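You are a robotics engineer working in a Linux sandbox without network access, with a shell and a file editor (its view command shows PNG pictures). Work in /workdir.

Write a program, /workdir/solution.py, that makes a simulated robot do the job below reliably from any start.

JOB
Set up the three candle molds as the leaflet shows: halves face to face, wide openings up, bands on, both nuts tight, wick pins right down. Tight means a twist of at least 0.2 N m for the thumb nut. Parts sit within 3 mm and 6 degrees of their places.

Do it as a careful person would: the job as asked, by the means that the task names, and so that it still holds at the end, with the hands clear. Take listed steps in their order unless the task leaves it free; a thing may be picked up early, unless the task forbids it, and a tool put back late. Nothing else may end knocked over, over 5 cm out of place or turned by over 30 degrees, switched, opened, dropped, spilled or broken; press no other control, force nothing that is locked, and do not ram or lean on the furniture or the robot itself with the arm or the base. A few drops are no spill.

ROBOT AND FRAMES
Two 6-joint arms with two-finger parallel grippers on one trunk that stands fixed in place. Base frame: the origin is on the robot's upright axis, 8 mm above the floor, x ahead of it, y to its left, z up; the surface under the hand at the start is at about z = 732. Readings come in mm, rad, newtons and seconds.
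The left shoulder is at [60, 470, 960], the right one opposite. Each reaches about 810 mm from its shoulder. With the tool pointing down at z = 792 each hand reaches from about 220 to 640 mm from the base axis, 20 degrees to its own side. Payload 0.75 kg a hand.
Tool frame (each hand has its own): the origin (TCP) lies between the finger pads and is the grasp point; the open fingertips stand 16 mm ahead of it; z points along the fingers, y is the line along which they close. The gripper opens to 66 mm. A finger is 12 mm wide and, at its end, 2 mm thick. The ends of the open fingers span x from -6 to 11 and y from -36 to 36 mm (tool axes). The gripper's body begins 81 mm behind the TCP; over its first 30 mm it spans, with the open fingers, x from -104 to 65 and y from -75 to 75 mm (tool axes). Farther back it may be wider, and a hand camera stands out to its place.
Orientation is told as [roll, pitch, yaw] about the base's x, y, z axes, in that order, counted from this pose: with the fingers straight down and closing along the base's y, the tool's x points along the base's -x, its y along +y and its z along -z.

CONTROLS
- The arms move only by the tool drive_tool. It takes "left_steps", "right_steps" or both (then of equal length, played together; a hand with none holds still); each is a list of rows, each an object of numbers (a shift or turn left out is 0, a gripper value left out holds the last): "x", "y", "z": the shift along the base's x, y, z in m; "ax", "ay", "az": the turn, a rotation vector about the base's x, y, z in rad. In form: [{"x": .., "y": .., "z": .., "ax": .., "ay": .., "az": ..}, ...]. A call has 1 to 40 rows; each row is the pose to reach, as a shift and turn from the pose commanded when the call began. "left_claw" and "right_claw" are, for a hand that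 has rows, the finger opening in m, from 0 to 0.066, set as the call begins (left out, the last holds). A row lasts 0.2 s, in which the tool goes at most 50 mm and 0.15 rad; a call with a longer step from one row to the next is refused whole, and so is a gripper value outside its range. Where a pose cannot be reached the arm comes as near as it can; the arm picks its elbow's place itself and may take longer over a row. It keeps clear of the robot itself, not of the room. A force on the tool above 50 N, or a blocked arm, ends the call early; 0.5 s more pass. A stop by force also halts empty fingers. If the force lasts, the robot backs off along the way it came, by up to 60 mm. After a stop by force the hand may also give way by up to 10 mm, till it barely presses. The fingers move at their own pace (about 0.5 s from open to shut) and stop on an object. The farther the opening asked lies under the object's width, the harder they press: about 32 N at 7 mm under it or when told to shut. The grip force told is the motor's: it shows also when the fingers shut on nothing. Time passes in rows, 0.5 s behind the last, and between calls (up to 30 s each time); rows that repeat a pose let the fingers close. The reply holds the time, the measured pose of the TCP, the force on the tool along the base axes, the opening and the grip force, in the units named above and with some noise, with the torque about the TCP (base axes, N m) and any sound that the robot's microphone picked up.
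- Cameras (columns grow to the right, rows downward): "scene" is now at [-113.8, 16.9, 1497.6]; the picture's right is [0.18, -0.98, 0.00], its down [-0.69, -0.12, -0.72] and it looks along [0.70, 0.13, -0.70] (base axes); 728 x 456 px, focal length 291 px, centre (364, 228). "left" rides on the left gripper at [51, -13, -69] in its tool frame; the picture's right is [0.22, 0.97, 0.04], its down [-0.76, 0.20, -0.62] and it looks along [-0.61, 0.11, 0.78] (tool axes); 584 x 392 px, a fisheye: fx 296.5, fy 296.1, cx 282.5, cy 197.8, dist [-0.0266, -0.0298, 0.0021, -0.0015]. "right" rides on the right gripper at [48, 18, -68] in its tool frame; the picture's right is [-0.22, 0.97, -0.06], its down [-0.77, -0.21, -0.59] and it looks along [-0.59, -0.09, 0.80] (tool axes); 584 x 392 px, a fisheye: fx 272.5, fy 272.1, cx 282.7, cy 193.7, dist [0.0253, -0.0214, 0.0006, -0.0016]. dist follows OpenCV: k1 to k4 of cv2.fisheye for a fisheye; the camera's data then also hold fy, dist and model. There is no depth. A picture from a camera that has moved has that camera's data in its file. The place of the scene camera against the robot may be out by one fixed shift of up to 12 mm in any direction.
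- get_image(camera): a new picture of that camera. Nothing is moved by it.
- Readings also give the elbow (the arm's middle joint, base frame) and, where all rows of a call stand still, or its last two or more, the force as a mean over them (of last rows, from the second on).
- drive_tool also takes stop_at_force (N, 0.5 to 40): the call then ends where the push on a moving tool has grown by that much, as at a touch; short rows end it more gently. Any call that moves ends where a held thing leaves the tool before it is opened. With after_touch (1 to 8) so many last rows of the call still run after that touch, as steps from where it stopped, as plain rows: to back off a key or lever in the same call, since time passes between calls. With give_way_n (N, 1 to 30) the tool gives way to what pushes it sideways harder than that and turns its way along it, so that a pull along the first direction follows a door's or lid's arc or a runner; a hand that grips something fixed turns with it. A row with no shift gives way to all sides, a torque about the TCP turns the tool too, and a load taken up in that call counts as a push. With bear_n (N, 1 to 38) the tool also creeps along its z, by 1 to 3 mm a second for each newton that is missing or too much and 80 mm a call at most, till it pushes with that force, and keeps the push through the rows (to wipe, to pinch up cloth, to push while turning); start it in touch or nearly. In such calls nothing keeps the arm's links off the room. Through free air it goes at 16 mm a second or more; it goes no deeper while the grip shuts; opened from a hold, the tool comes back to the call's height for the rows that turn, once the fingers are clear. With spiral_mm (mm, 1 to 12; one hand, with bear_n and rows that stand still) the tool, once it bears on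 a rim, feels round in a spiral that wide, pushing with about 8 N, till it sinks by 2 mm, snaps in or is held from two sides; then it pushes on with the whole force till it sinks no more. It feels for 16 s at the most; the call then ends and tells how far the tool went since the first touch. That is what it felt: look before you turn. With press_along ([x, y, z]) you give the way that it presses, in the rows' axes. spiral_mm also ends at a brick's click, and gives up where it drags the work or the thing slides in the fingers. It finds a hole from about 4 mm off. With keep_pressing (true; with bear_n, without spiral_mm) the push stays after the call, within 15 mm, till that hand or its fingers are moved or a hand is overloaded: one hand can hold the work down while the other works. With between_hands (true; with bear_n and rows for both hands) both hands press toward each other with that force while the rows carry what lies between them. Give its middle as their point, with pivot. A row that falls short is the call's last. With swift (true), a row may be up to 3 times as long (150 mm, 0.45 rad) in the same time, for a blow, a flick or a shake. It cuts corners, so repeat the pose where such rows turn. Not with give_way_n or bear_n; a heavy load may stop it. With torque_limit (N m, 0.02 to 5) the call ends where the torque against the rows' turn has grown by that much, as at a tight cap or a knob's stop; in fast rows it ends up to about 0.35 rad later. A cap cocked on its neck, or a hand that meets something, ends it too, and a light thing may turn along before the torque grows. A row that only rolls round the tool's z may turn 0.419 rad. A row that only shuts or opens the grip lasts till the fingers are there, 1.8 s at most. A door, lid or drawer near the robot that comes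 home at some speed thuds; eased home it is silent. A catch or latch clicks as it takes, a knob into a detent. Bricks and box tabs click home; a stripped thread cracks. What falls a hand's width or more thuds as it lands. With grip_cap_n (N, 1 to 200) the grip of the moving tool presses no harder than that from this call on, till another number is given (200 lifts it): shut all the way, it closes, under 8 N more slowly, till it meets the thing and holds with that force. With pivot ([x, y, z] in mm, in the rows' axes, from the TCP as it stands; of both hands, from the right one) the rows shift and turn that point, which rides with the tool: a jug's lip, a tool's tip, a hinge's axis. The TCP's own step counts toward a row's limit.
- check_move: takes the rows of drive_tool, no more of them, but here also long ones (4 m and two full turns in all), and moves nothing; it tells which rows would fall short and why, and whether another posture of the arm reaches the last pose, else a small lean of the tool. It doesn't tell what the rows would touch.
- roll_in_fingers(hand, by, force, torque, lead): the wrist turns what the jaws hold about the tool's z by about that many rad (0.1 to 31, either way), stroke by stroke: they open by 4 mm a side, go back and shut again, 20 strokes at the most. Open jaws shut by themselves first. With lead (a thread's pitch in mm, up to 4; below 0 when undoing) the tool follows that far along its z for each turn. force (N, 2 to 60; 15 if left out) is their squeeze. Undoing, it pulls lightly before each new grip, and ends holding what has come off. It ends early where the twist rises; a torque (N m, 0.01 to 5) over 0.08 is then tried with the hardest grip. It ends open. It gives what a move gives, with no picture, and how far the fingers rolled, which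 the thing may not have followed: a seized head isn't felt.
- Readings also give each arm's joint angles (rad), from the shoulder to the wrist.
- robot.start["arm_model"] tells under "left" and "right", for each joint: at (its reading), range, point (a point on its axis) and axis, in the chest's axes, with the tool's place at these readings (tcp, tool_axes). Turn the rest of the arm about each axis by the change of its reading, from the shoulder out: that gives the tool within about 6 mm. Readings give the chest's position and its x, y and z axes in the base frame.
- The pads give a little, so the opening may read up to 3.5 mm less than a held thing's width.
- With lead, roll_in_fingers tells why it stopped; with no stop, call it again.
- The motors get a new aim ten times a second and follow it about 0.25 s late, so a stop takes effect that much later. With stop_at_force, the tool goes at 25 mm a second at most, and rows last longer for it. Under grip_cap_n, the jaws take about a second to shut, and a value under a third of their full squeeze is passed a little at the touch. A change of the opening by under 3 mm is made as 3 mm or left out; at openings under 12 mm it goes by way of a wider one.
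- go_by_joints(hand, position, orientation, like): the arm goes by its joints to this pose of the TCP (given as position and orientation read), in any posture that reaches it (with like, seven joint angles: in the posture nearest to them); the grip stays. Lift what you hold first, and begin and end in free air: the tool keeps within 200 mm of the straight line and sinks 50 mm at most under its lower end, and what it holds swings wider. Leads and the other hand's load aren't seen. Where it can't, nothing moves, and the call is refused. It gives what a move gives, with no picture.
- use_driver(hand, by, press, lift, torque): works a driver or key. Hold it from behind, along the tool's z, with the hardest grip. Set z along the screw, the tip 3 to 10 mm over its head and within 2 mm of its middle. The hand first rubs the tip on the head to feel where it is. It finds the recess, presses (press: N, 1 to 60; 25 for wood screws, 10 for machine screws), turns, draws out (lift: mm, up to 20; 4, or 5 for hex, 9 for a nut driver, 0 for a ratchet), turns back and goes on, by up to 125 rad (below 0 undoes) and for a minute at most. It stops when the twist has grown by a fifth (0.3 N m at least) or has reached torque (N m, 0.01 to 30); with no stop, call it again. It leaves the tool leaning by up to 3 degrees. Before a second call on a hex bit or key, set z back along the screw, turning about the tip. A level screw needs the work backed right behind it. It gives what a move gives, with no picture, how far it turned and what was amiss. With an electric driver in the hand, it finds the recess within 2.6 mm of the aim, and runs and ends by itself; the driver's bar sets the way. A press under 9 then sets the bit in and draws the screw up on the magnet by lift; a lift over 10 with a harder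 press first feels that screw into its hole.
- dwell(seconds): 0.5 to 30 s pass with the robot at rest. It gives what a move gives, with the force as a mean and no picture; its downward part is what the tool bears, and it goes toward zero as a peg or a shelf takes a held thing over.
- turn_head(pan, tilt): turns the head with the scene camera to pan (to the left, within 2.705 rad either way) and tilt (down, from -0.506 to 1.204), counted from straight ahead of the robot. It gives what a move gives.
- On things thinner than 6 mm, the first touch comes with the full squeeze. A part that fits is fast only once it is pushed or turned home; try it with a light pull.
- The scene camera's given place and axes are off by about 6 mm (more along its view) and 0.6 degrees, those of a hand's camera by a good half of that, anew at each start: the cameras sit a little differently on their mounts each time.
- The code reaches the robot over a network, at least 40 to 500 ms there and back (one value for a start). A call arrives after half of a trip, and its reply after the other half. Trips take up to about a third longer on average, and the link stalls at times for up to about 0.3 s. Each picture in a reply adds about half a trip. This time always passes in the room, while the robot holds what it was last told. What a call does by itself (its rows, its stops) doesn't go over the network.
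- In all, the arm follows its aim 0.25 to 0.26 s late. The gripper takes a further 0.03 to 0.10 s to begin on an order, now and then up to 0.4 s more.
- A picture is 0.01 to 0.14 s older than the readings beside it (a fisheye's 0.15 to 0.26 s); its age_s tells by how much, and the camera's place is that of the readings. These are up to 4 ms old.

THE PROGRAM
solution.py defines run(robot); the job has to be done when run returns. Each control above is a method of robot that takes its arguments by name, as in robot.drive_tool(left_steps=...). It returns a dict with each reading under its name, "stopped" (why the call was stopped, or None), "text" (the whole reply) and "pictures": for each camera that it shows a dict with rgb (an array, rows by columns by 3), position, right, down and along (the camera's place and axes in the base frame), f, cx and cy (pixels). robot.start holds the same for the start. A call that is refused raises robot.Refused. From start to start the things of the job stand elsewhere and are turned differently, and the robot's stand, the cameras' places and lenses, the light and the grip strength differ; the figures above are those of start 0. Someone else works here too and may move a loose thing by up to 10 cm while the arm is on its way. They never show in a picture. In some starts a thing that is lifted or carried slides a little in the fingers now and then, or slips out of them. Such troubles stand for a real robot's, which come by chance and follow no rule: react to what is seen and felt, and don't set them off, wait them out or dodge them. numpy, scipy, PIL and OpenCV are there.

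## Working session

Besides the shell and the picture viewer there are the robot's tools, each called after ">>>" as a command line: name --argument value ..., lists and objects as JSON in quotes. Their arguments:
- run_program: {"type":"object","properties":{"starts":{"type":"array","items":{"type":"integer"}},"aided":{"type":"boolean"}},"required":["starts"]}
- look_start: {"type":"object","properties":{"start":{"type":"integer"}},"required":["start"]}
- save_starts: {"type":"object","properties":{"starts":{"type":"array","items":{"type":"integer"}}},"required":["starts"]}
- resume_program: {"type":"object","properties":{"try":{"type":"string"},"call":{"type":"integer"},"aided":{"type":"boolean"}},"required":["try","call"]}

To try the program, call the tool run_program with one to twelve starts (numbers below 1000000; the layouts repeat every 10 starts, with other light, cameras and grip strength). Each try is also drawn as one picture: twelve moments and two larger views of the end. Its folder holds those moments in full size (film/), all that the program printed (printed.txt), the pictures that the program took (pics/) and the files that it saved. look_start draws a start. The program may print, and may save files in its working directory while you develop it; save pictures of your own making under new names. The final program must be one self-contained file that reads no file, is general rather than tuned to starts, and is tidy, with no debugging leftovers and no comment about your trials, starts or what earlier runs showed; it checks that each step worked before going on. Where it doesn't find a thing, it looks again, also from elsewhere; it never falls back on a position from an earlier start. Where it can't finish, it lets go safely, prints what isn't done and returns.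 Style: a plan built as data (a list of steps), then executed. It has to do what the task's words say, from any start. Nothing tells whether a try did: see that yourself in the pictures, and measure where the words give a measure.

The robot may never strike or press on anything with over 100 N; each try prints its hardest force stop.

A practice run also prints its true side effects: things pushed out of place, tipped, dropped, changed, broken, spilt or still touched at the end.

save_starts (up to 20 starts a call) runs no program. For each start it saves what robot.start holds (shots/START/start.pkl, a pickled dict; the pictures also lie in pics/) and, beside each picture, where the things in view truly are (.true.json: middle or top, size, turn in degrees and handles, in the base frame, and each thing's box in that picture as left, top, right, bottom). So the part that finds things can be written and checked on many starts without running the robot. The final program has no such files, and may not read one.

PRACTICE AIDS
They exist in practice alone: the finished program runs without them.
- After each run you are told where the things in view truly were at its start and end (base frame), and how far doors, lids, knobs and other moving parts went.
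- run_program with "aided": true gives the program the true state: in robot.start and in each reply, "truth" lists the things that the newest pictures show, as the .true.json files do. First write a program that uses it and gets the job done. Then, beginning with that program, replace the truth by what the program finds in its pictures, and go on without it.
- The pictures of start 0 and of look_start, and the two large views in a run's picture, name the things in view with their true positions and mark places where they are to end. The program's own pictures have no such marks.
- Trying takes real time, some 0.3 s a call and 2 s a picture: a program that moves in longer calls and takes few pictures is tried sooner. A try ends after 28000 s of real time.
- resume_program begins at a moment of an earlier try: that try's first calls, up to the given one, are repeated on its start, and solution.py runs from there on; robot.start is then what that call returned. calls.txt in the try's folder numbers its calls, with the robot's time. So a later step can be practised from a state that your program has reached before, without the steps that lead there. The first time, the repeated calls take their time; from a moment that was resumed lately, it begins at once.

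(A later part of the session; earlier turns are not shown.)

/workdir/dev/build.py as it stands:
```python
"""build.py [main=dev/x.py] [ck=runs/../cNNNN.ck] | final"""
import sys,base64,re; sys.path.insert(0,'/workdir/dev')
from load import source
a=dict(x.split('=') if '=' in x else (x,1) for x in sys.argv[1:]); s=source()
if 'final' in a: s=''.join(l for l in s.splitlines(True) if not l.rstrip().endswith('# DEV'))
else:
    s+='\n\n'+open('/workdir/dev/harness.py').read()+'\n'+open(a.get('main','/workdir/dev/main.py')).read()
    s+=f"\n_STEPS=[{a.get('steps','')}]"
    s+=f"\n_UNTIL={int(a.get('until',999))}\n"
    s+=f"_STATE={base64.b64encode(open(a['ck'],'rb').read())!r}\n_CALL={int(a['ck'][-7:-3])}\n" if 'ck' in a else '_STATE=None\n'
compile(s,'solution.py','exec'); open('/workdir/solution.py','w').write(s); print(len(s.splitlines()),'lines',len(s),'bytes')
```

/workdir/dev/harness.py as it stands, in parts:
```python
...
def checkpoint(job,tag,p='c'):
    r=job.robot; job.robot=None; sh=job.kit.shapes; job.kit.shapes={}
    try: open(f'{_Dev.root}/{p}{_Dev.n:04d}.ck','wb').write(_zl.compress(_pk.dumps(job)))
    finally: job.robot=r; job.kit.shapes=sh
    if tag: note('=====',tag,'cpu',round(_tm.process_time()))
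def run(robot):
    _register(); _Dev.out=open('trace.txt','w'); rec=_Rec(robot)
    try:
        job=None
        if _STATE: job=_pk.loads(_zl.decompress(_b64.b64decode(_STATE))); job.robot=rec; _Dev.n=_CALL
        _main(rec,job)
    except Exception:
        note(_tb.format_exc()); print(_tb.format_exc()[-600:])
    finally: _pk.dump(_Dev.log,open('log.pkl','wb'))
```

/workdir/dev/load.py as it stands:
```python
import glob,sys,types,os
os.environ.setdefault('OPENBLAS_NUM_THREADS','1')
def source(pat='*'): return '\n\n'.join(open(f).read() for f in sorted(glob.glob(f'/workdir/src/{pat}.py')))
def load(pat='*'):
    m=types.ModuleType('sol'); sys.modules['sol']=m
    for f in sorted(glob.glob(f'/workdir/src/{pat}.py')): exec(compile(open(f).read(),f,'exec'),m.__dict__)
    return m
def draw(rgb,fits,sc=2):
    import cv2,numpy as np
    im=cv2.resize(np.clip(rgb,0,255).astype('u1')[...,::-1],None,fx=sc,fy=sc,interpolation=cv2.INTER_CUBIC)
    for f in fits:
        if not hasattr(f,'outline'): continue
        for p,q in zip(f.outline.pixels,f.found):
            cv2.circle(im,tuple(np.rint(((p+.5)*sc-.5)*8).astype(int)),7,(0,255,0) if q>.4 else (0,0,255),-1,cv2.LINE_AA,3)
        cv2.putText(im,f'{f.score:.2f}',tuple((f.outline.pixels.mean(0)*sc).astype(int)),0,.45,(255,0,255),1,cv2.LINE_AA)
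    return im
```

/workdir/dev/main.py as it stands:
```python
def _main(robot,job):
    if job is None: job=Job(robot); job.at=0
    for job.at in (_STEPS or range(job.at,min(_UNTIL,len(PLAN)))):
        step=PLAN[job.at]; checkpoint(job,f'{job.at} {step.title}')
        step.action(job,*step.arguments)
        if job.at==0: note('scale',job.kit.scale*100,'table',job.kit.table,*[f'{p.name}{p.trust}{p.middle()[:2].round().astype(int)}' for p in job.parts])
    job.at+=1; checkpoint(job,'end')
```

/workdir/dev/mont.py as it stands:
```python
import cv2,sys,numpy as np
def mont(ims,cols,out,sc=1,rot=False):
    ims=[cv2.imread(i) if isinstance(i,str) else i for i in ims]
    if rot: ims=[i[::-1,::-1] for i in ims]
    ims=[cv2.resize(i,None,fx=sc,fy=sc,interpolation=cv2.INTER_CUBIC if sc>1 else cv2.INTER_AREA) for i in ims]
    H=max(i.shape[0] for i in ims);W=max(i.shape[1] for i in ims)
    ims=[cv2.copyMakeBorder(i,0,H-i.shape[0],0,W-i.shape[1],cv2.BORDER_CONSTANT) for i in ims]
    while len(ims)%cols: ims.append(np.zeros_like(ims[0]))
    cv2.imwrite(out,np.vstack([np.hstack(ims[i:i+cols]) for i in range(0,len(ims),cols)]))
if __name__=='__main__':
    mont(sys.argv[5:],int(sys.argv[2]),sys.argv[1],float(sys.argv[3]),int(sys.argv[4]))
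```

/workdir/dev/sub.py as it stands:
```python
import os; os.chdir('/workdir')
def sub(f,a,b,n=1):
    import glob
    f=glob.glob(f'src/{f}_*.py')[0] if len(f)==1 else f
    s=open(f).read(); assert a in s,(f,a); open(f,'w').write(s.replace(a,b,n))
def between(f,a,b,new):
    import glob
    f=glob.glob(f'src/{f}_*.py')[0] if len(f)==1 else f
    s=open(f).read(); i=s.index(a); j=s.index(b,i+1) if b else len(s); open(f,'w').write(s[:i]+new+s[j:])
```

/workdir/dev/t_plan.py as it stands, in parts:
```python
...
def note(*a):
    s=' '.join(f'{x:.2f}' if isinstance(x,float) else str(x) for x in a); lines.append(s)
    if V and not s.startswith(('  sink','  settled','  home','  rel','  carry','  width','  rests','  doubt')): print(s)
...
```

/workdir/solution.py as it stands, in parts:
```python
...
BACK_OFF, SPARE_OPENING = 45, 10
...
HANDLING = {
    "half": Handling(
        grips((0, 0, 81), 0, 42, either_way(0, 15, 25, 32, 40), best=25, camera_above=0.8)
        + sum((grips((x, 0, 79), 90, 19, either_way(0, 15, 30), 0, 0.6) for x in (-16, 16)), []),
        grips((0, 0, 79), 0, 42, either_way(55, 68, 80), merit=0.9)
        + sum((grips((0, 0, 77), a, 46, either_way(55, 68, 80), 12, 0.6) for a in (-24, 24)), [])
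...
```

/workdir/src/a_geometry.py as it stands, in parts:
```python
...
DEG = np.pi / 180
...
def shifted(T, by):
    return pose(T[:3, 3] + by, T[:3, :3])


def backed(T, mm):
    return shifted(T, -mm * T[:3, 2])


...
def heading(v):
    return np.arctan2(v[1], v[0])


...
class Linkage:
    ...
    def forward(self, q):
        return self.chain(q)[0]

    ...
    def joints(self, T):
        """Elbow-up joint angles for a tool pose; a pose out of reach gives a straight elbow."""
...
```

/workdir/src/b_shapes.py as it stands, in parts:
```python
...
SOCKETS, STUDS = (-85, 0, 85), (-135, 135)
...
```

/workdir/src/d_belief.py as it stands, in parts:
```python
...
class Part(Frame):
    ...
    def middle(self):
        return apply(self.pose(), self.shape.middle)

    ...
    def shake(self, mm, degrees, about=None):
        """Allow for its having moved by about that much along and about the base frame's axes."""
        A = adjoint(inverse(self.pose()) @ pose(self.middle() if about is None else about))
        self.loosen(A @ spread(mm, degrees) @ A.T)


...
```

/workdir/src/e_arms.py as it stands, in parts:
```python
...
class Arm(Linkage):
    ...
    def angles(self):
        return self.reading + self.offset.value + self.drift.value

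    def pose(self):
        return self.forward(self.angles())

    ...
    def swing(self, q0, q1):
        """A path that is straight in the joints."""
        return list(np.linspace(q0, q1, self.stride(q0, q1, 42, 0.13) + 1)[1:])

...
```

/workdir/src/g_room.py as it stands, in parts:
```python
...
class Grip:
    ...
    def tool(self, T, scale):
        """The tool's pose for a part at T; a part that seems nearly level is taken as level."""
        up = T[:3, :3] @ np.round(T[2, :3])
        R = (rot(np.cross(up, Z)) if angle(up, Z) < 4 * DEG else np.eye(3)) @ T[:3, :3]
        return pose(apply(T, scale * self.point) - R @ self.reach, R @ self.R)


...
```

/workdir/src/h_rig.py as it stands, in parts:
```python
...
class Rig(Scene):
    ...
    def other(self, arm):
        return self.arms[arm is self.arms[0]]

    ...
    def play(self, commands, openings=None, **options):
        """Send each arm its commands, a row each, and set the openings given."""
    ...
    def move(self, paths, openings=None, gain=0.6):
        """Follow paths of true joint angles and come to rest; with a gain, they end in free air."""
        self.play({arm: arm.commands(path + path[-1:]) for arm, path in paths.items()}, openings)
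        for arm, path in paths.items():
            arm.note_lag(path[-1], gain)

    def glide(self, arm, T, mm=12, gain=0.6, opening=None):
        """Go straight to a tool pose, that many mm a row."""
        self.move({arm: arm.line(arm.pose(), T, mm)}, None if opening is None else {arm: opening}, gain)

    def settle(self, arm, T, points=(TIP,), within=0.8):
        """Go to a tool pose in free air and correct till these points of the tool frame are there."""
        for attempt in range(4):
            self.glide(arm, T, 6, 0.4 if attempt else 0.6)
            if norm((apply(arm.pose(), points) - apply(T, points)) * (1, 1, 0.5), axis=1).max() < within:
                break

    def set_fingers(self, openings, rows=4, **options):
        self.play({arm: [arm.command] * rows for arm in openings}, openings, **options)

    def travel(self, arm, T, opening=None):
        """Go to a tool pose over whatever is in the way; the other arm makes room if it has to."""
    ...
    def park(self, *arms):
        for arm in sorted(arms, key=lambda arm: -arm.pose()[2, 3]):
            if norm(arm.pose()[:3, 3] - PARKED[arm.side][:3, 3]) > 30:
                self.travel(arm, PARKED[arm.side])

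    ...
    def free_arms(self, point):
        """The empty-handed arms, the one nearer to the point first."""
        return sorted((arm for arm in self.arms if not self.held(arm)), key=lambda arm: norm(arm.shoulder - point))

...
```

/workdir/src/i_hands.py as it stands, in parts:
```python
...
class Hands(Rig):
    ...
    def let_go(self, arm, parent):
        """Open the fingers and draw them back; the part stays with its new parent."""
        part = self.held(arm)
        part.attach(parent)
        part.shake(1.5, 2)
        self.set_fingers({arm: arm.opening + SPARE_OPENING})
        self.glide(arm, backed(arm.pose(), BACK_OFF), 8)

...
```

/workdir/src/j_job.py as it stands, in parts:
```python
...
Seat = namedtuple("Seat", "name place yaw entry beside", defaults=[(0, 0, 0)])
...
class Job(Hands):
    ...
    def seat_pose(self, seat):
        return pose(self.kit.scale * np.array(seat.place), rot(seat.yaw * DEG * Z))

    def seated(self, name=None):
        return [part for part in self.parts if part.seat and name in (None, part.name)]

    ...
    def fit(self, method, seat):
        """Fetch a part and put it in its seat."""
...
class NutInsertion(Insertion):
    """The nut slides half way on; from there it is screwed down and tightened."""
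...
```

>>> resume_program --try "013_start0" --call 409

```text
start 0: the program ran to its end; ended at 1391 s after 138 calls; force stops 0; side effects: the hand isn't clear of mould nut2; picture: runs/016_start0/film.png
truly, at the start (base frame, mm): mold base middle [582.0, 75.0, 803.0], turned -92.0 degrees; mold half middle [728.0, 307.0, 775.0], turned -81.0 degrees; mold half middle [488.0, 536.0, 775.0], turned 11.0 degrees; mold half middle [490.0, 269.0, 775.0], turned -49.0 degrees; mold half middle [728.0, 394.0, 775.0], turned -105.0 degrees; mold half middle [416.0, 403.0, 775.0], turned -94.0 degrees; mold half middle [429.0, 338.0, 775.0], turned -24.0 degrees; mold band middle [528.0, -135.0, 747.0], turned 62.0 degrees; wick pin middle [608.0, -167.0, 806.0], turned -91.0 degrees; mold band middle [529.0, -225.0, 747.0], turned -69.0 degrees; wick pin middle [631.0, -218.0, 806.0], turned -80.0 degrees; mold band middle [500.0, -392.0, 739.0], turned 105.0 degrees; wick pin middle [640.0, -274.0, 806.0], turned -100.0 degrees; pouring plate middle [440.0, 36.0, 757.0], turned 85.0 degrees; pin bridge middle [372.0, 61.0, 752.0], turned 84.0 degrees; thumb nut middle [424.0, -155.0, 739.0], turned 19.0 degrees
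truly, at the end (base frame, mm): mold base middle [261.0, 17.0, 803.0], turned -89.0 degrees; mold half middle [252.0, -65.0, 783.0], turned 90.0 degrees; mold half middle [274.0, -65.0, 783.0], turned -89.0 degrees; mold half middle [272.0, 17.0, 783.0], turned -89.0 degrees; mold half middle [251.0, 16.0, 783.0], turned 91.0 degrees; mold half middle [250.0, 98.0, 783.0], turned 91.0 degrees; mold half middle [271.0, 98.0, 783.0], turned -89.0 degrees; mold band middle [262.0, 17.0, 810.0], turned 91.0 degrees; wick pin middle [608.0, -167.0, 806.0], turned -91.0 degrees; mold band middle [261.0, 99.0, 810.0], turned 91.0 degrees; wick pin middle [630.0, -218.0, 806.0], turned -80.0 degrees; mold band middle [263.0, -64.0, 810.0], turned -90.0 degrees; wick pin middle [641.0, -277.0, 806.0], turned -100.0 degrees; pouring plate middle [262.0, 16.0, 832.0], turned -89.0 degrees; pin bridge middle [262.0, 16.0, 848.0], turned -89.0 degrees; thumb nut middle [424.0, -155.0, 739.0], turned 19.0 degrees
```

```bash
cd /workdir && grep -v ' look \|route' runs/016_start0/trace.txt | cut -c1-150
```

```text
412 1049s   turns nut 0.97
412 1049s pick nut [298.2 -266.3 736.6] right rating 1.00 lean 0.00 width 26.86 camera below
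417 1062s   width 24.80 of 26.86
421 1070s   doubt 0.72 [0.3 1.0] at [-1.8 -0.1 28.5]
424 1081s   doubt 0.55 [-0.0 1.0] at [-1.9 -0.1 29.5]
426 1084s   settled [0.4 -0.3 18.9] attempt 1
427 1086s   sink [-0.5 0.2 14.2]
430 1090s   settled [0.5 -0.2 18.9] attempt 2
431 1092s   sink [-0.4 -0.2 9.9]
432 1094s   sink [-0.6 -0.5 8.1]
434 1104s limits [-305.4 305.4]
437 1116s ready q6 -2.648 lag -0.003 twist -0.01 open 38.1 tool [-0.4 0.2 28.3]
438 1119s gripped q6 -2.648 lag -0.003 twist -0.05 open 26.0 tool [-0.2 0.1 28.1]
439 1127s stroke q6 2.539 lag 0.010 twist 0.05 open 25.4 tool [-0.8 -0.3 26.6]
440 1127s nut [-0.3 -0.4 7.4] base [260.9 14.3] -89.76
444 1141s ready q6 -2.648 lag -0.003 twist 0.07 open 38.4 tool [-1.7 0.1 27.9]
445 1144s gripped q6 -2.649 lag -0.001 twist 0.01 open 25.4 tool [-1.3 0.9 28.2]
446 1152s stroke q6 2.545 lag 0.005 twist 0.03 open 24.5 tool [-0.5 -0.3 26.8]
447 1152s nut [-0.0 -0.4 6.3] base [261.1 14.4] -89.82
451 1166s ready q6 -2.641 lag -0.002 twist 0.01 open 38.4 tool [-1.5 -0.1 27.4]
452 1169s gripped q6 -2.644 lag 0.001 twist 0.00 open 26.4 tool [-0.9 1.0 26.7]
453 1177s stroke q6 2.546 lag 0.011 twist -0.02 open 26.4 tool [-1.2 1.0 25.8]
454 1177s nut [0.1 -0.5 5.3] base [261.6 14.4] -89.44
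458 1190s ready q6 -2.644 lag -0.006 twist -0.02 open 38.4 tool [-1.0 -0.7 26.4]
459 1194s gripped q6 -2.646 lag -0.003 twist -0.04 open 24.5 tool [-0.3 0.3 26.8]
460 1202s stroke q6 2.541 lag 0.009 twist 0.01 open 24.5 tool [-0.5 -2.0 26.4]
461 1202s nut [0.1 -0.5 4.5] base [260.9 14.4] -89.73
465 1215s ready q6 -2.646 lag 0.003 twist -0.03 open 38.4 tool [-0.8 0.4 26.1]
466 1218s gripped q6 -2.646 lag 0.003 twist -0.02 open 26.0 tool [-0.5 0.7 26.1]
467 1226s stroke q6 2.542 lag 0.015 twist 0.04 open 26.0 tool [-0.9 -1.4 25.2]
468 1226s nut [0.2 -0.5 3.2] base [260.8 14.1] -89.97
472 1240s ready q6 -2.649 lag -0.005 twist 0.01 open 38.1 tool [-0.5 0.1 25.3]
473 1243s gripped q6 -2.652 lag -0.001 twist 0.02 open 25.7 tool [-0.5 -0.1 25.2]
474 1251s stroke q6 2.546 lag 0.000 twist 0.03 open 24.5 tool [-1.7 -1.2 25.0]
475 1251s nut [0.3 -0.5 2.4] base [260.3 14.1] -89.99
479 1264s ready q6 -2.649 lag -0.004 twist 0.02 open 38.4 tool [-0.1 0.0 24.8]
480 1268s gripped q6 -2.649 lag -0.004 twist -0.03 open 26.0 tool [0.4 -0.7 25.0]
481 1271s stroke q6 -1.357 lag 0.005 twist 0.05 open 26.4 tool [-0.6 -1.1 24.8]
482 1273s stroke q6 -0.061 lag 0.008 twist 0.04 open 26.0 tool [-0.5 -0.3 24.7]
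483 1276s stroke q6 1.241 lag 0.006 twist 0.07 open 26.0 tool [0.1 -0.9 24.5]
484 1279s stroke q6 2.538 lag 0.009 twist 0.00 open 26.0 tool [0.7 -1.4 24.3]
485 1279s nut [0.3 -0.5 1.1] base [260.1 14.1] -90.28
489 1292s ready q6 -2.655 lag 0.001 twist 0.03 open 38.1 tool [-0.6 -1.5 22.1]
490 1295s gripped q6 -2.653 lag -0.001 twist 0.01 open 26.0 tool [0.0 -0.6 22.0]
491 1298s stroke q6 -1.359 lag 0.006 twist 0.02 open 25.7 tool [-0.2 -0.5 21.8]
492 1301s stroke q6 -0.066 lag 0.012 twist 0.00 open 25.7 tool [-0.3 -0.4 21.7]
493 1304s stroke q6 1.243 lag 0.003 twist 0.03 open 25.7 tool [0.1 -0.3 21.5]
494 1306s stroke q6 2.543 lag 0.003 twist -0.01 open 25.4 tool [0.0 -0.3 21.3]
495 1306s nut [0.4 -0.5 -0.0] base [260.2 13.9] -90.34
499 1320s ready q6 -2.644 lag -0.008 twist 0.00 open 37.5 tool [0.5 -0.5 20.8]
500 1323s gripped q6 -2.649 lag -0.002 twist 0.02 open 25.1 tool [-0.7 0.1 21.8]
501 1325s stroke q6 -1.353 lag 0.002 twist 0.02 open 25.1 tool [0.1 0.5 21.7]
502 1328s stroke q6 -0.057 lag 0.006 twist 0.02 open 25.1 tool [0.7 1.3 21.7]
503 1331s stroke q6 1.239 lag 0.009 twist 0.05 open 25.1 tool [-0.2 0.3 21.7]
504 1334s stroke q6 2.540 lag 0.009 twist 0.03 open 25.1 tool [-0.8 -0.8 21.5]
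505 1334s nut [0.4 -0.7 -0.9] base [259.7 13.8] -90.09
509 1347s ready q6 -2.645 lag 0.001 twist 0.00 open 38.1 tool [-0.8 0.8 20.7]
509 1347s ===== down cpu 5
510 1350s hard q6 -2.644 lag -0.001 twist -0.03 open 25.4 tool [-0.9 0.9 21.1]
511 1351s inc q6 -2.618 lag 0.003 twist 0.03 open 25.4 tool [-0.9 0.9 21.1]
512 1352s inc q6 -2.591 lag 0.007 twist 0.06 open 25.4 tool [-0.9 1.0 21.1]
513 1353s inc q6 -2.567 lag 0.012 twist 0.08 open 25.4 tool [-0.9 1.0 21.1]
514 1354s inc q6 -2.538 lag 0.013 twist 0.04 open 25.4 tool [-0.7 1.1 21.1]
515 1356s inc q6 -2.499 lag 0.004 twist 0.05 open 25.4 tool [-0.7 1.1 21.1]
516 1357s inc q6 -2.471 lag 0.006 twist 0.09 open 25.4 tool [-0.7 1.1 21.1]
517 1357s nut [-0.1 -1.4 0.6] base [261.9 13.9] -89.95
518 1358s inc q6 -2.447 lag 0.012 twist 0.07 open 25.4 tool [-0.7 0.1 21.3]
519 1360s inc q6 -2.412 lag 0.007 twist 0.09 open 25.4 tool [-0.7 0.1 21.3]
520 1361s inc q6 -2.386 lag 0.011 twist 0.05 open 25.4 tool [-0.7 0.1 21.3]
521 1362s inc q6 -2.356 lag 0.011 twist 0.06 open 25.4 tool [-0.6 0.1 21.3]
522 1363s inc q6 -2.327 lag 0.012 twist 0.06 open 25.4 tool [-0.6 0.1 21.3]
523 1365s inc q6 -2.297 lag 0.012 twist 0.07 open 25.4 tool [-0.6 0.3 21.3]
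524 1365s nut [-0.3 -1.7 0.4] base [262.7 13.8] -90.01
525 1366s inc q6 -2.267 lag 0.012 twist 0.03 open 25.4 tool [-0.6 -0.0 21.3]
526 1368s inc q6 -2.237 lag 0.012 twist 0.05 open 25.4 tool [-0.5 0.0 21.3]
527 1369s inc q6 -2.211 lag 0.016 twist 0.07 open 25.4 tool [-0.5 0.0 21.3]
528 1370s inc q6 -2.182 lag 0.017 twist 0.08 open 25.4 tool [-0.4 0.2 21.3]
529 1371s inc q6 -2.149 lag 0.014 twist 0.05 open 25.4 tool [-0.4 0.2 21.3]
530 1372s inc q6 -2.117 lag 0.012 twist 0.08 open 25.4 tool [-0.4 0.2 21.3]
531 1372s nut [-0.4 -1.9 0.1] base [262.9 13.7] -89.95
532 1374s inc q6 -2.075 lag -0.000 twist 0.05 open 25.4 tool [-0.2 -0.0 21.3]
533 1375s inc q6 -2.061 lag 0.016 twist 0.07 open 25.4 tool [-0.3 0.0 21.3]
534 1376s inc q6 -2.021 lag 0.006 twist 0.06 open 25.4 tool [-0.2 0.1 21.3]
535 1378s inc q6 -1.998 lag 0.013 twist 0.08 open 25.4 tool [-0.2 0.1 21.4]
536 1379s inc q6 -1.972 lag 0.017 twist 0.07 open 25.4 tool [-0.1 0.3 21.4]
537 1380s inc q6 -1.932 lag 0.007 twist 0.02 open 25.4 tool [-0.1 0.3 21.4]
538 1380s nut [-0.5 -1.8 -0.6] base [262.2 13.9] -89.96
539 1382s inc q6 -1.908 lag 0.013 twist 0.09 open 25.4 tool [0.1 0.6 21.3]
540 1383s inc q6 -1.881 lag 0.016 twist 0.07 open 25.4 tool [0.1 0.6 21.3]
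541 1384s inc q6 -1.850 lag 0.015 twist 0.06 open 25.4 tool [0.1 0.9 21.4]
542 1385s inc q6 -1.808 lag 0.003 twist 0.03 open 25.4 tool [0.1 0.9 21.4]
543 1386s inc q6 -1.796 lag 0.021 twist 0.07 open 25.4 tool [0.2 1.0 21.4]
544 1388s inc q6 -1.763 lag 0.018 twist 0.05 open 25.4 tool [0.3 1.0 21.3]
545 1388s nut [-0.6 -1.7 -1.0] base [262.1 14.1] -89.91
546 1390s open q6 -1.737 lag -0.008 twist 0.00 open 38.4 tool [-0.2 -0.5 21.2]
547 1390s nut [-0.6 -1.8 -0.4] base [262.2 13.9] -89.92
```

```bash
cd /workdir && python3 - <<'E'
import sys; sys.path.insert(0,'dev')
from sub import *
between('j','class NutInsertion','class PinInsertion','''class NutInsertion(Insertion):
    """A nut slides half way onto its stud; there the thread begins."""

    DEEP = 12

    def finish(self):
        self.job.let_go(self.arm, self.job.base)


class Screwing:
    """Turning a nut on its stud, stroke by stroke."""

    PITCH, STROKE, LIGHT_GRIP, HARD_GRIP = 1.25, 5.2, 8, 200

    def __init__(self, job, seat):
        self.job, self.nut = job, next(part for part in job.seated() if part.seat == seat)
        self.grip = HANDLING["nut"].fitting[0]
        self.arm = job.free_arms(self.nut.middle())[0]
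        job.park(job.other(self.arm))
        job.travel(self.arm, backed(self.arm.forward(self.posture()), BACK_OFF), self.grip.width + SPARE_OPENING)
        self.look()

    def height(self):
        return self.nut.value[2, 3] - self.job.seat_pose(self.nut.seat)[2, 3]

    def posture(self):
        """The joint angles at which a stroke begins."""
        T = self.job.base.pose() @ shifted(self.job.seat_pose(self.nut.seat), max(self.height(), 0) * Z)
        return np.r_[self.arm.joints(self.grip.tool(T, self.job.kit.scale))[:5], -self.STROKE / 2]

    def look(self):
        self.nut.shake((0.1, 0.1, 0.5), 0.3)
        self.job.base.shake((1, 1, 0.1), (0.02, 0.02, 1), self.nut.middle())
        self.job.look(self.arm, self.nut)
        note('  nut', self.height(), 'base', self.job.base.pose()[:2, 3], heading(self.job.base.pose()[:, 0]) / DEG)  # DEV

    def grasp(self, force):
        job, arm = self.job, self.arm
        job.move({arm: arm.swing(arm.angles(), np.r_[arm.angles()[:5], -self.STROKE / 2])}, gain=0)
        job.settle(arm, arm.forward(self.posture()), within=1.5)
        job.set_fingers({arm: 0}, 7, grip_cap_n=force)

    def release(self):
        self.job.set_fingers({self.arm: self.grip.width + SPARE_OPENING}, grip_cap_n=self.HARD_GRIP)
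        self.look()

    def turn(self, by):
        arm, before = self.arm, self.arm.reading[5]
        self.job.play({arm: [arm.command + by * np.eye(6)[5]] * 2})
        self.nut.value = shifted(self.nut.value, (before - arm.reading[5]) / (2 * np.pi) * self.PITCH * Z)
        note(f'  turned {arm.reading[5] - before:.3f} lag {arm.command[5] - arm.reading[5]:.3f} twist {arm.twist:.2f} open {arm.opening}')  # DEV

    def run_down(self):
        """Leave the nut just over the bridge: pressing on one end alone would lever the other end up."""
        for _ in range(12):
            left = (self.height() - 0.5) / self.PITCH * 2 * np.pi
            if left < 1:
                break
            self.grasp(self.LIGHT_GRIP)
            self.turn(min(left, self.STROKE))
            self.release()
        self.job.glide(self.arm, backed(self.arm.pose(), BACK_OFF), 8)


''')
E
cat > dev/x_nut.py <<'E'
def _main(robot,job):
    seats=[Seat('nut',(x,0,132),0,16) for x in STUDS]
    for seat in seats:
        job.fit(NutInsertion,seat); Screwing(job,seat).run_down()
    checkpoint(job,'down')
    s=Screwing(job,seats[1]); arm=s.arm
    for i in range(24):
        if i%8==0: s.grasp(8)
        s.turn(.65)
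        if arm.twist>.14: break
        if i%8==7: s.release()
    s.turn(.3); s.release(); s.grasp(200)
    for i in range(25):
        s.turn(.03)
        if arm.twist>.4: break
    s.release(); job.glide(arm,backed(arm.pose(),45))
    s=Screwing(job,seats[0]); arm=s.arm; s.grasp(200)
    for i in range(30):
        s.turn(.03)
        if i%6==5: s.look()
    s.release(); job.glide(arm,backed(arm.pose(),45))
E
python3 dev/build.py main=dev/x_nut.py ck=runs/013_start0/c0409.ck
```

```text
2058 lines 305400 bytes
```

>>> resume_program --try "013_start0" --call 409

```text
start 0: the program ran to its end; ended at 1107 s after 24 calls; force stops 0; side effects: none; picture: runs/017_start0/film.png
truly, at the start (base frame, mm): mold base middle [582.0, 75.0, 803.0], turned -92.0 degrees; mold half middle [728.0, 307.0, 775.0], turned -81.0 degrees; mold half middle [488.0, 536.0, 775.0], turned 11.0 degrees; mold half middle [490.0, 269.0, 775.0], turned -49.0 degrees; mold half middle [728.0, 394.0, 775.0], turned -105.0 degrees; mold half middle [416.0, 403.0, 775.0], turned -94.0 degrees; mold half middle [429.0, 338.0, 775.0], turned -24.0 degrees; mold band middle [528.0, -135.0, 747.0], turned 62.0 degrees; wick pin middle [608.0, -167.0, 806.0], turned -91.0 degrees; mold band middle [529.0, -225.0, 747.0], turned -69.0 degrees; wick pin middle [631.0, -218.0, 806.0], turned -80.0 degrees; mold band middle [500.0, -392.0, 739.0], turned 105.0 degrees; wick pin middle [640.0, -274.0, 806.0], turned -100.0 degrees; pouring plate middle [440.0, 36.0, 757.0], turned 85.0 degrees; pin bridge middle [372.0, 61.0, 752.0], turned 84.0 degrees; thumb nut middle [424.0, -155.0, 739.0], turned 19.0 degrees
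truly, at the end (base frame, mm): mold base middle [262.0, 17.0, 803.0], turned -89.0 degrees; mold half middle [253.0, -65.0, 783.0], turned 91.0 degrees; mold half middle [274.0, -65.0, 783.0], turned -89.0 degrees; mold half middle [273.0, 17.0, 783.0], turned -89.0 degrees; mold half middle [252.0, 17.0, 783.0], turned 91.0 degrees; mold half middle [250.0, 98.0, 783.0], turned 91.0 degrees; mold half middle [271.0, 99.0, 783.0], turned -89.0 degrees; mold band middle [262.0, 17.0, 810.0], turned 91.0 degrees; wick pin middle [608.0, -167.0, 806.0], turned -91.0 degrees; mold band middle [261.0, 99.0, 810.0], turned 91.0 degrees; wick pin middle [630.0, -218.0, 806.0], turned -80.0 degrees; mold band middle [264.0, -64.0, 810.0], turned -89.0 degrees; wick pin middle [641.0, -277.0, 806.0], turned -100.0 degrees; pouring plate middle [262.0, 16.0, 830.0], turned -89.0 degrees; pin bridge middle [262.0, 17.0, 846.0], turned -89.0 degrees; thumb nut middle [424.0, -155.0, 739.0], turned 19.0 degrees
)
    ~~~~~^^^^^^^^^
  File "solution.py", line 2036, in _main
    job.fit(NutInsertion,seat); Screwing(job,seat).run_down()
    ~~~~~~~^^^^^^^^^^^^^^^^^^^
  File "solution.py", line 1794, in fit
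    arm = arm or self.fetch(seat.name, self.base.pose() @ self.seat_pose(seat), lift)
                 ~~~~~~~~~~^^^^^^^^^^^^^^^^^^^^^^^^^^^^^^^^^^^^^^^^^^^^^^^^^^^^^^^^^^
  File "solution.py", line 1603, in fetch
    self.pick(part, hold)
    ~~~~~~~~~^^^^^^^^^^^^
  File "solution.py", line 1522, in pick
    raise Trouble(f"the {part.name} isn't where it was")
sol.Trouble: the nut isn't where it was
```

```bash
cd /workdir && grep -v ' look \|route\|sink\|doubt' runs/017_start0/trace.txt | cut -c1-150
```

```text
412 1049s   turns nut 0.99
414 1055s   direct 0 stopover 0.18 leaves [1.0]
414 1055s pick nut [298.5 -267.6 738.6] right rating 0.84 lean 28.00 width 26.85 camera above
420 1073s   width 24.80 of 26.85
422 1075s put down nut [384.0 56.0 731.8]
426 1086s   rests at -0.14
431 1101s   turns nut 0.93
431 1101s pick nut [388.1 55.0 735.6] left rating 1.00 lean 0.00 width 26.85 camera below
433 1107s Traceback (most recent call last):
  File "solution.py", line 2028, in run
    _main(rec,job)
    ~~~~~^^^^^^^^^
  File "solution.py", line 2036, in _main
    job.fit(NutInsertion,seat); Screwing(job,seat).run_down()
    ~~~~~~~^^^^^^^^^^^^^^^^^^^
  File "solution.py", line 1794, in fit
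    arm = arm or self.fetch(seat.name, self.base.pose() @ self.seat_pose(seat), lift)
                 ~~~~~~~~~~^^^^^^^^^^^^^^^^^^^^^^^^^^^^^^^^^^^^^^^^^^^^^^^^^^^^^^^^^^
  File "solution.py", line 1603, in fetch
    self.pick(part, hold)
    ~~~~~~~~~^^^^^^^^^^^^
  File "solution.py", line 1522, in pick
    raise Trouble(f"the {part.name} isn't where it was")
sol.Trouble: the nut isn't where it was
```

```bash
cd /workdir && grep ' look ' runs/017_start0/trace.txt | cut -c1-150; python3 dev/mont.py v/a.jpg 2 0.6 0 runs/017_start0/o04{31,33}.jpg; sed -i 's/note(_tb.format_exc()); print(_tb.format_exc()\[-600:\])/note(_tb.format_exc(limit=-3))/' dev/harness.py
```

```text
412 1049s   look right
416 1066s   look right *nut:1.00/0
422 1075s   look right *nut:0.93/1
424 1082s   look right base:0.69/0 *nut:0.94/0 half:0.45/11
431 1101s   look left
433 1107s   look left *nut:0.02/1 half:0.29/0
```

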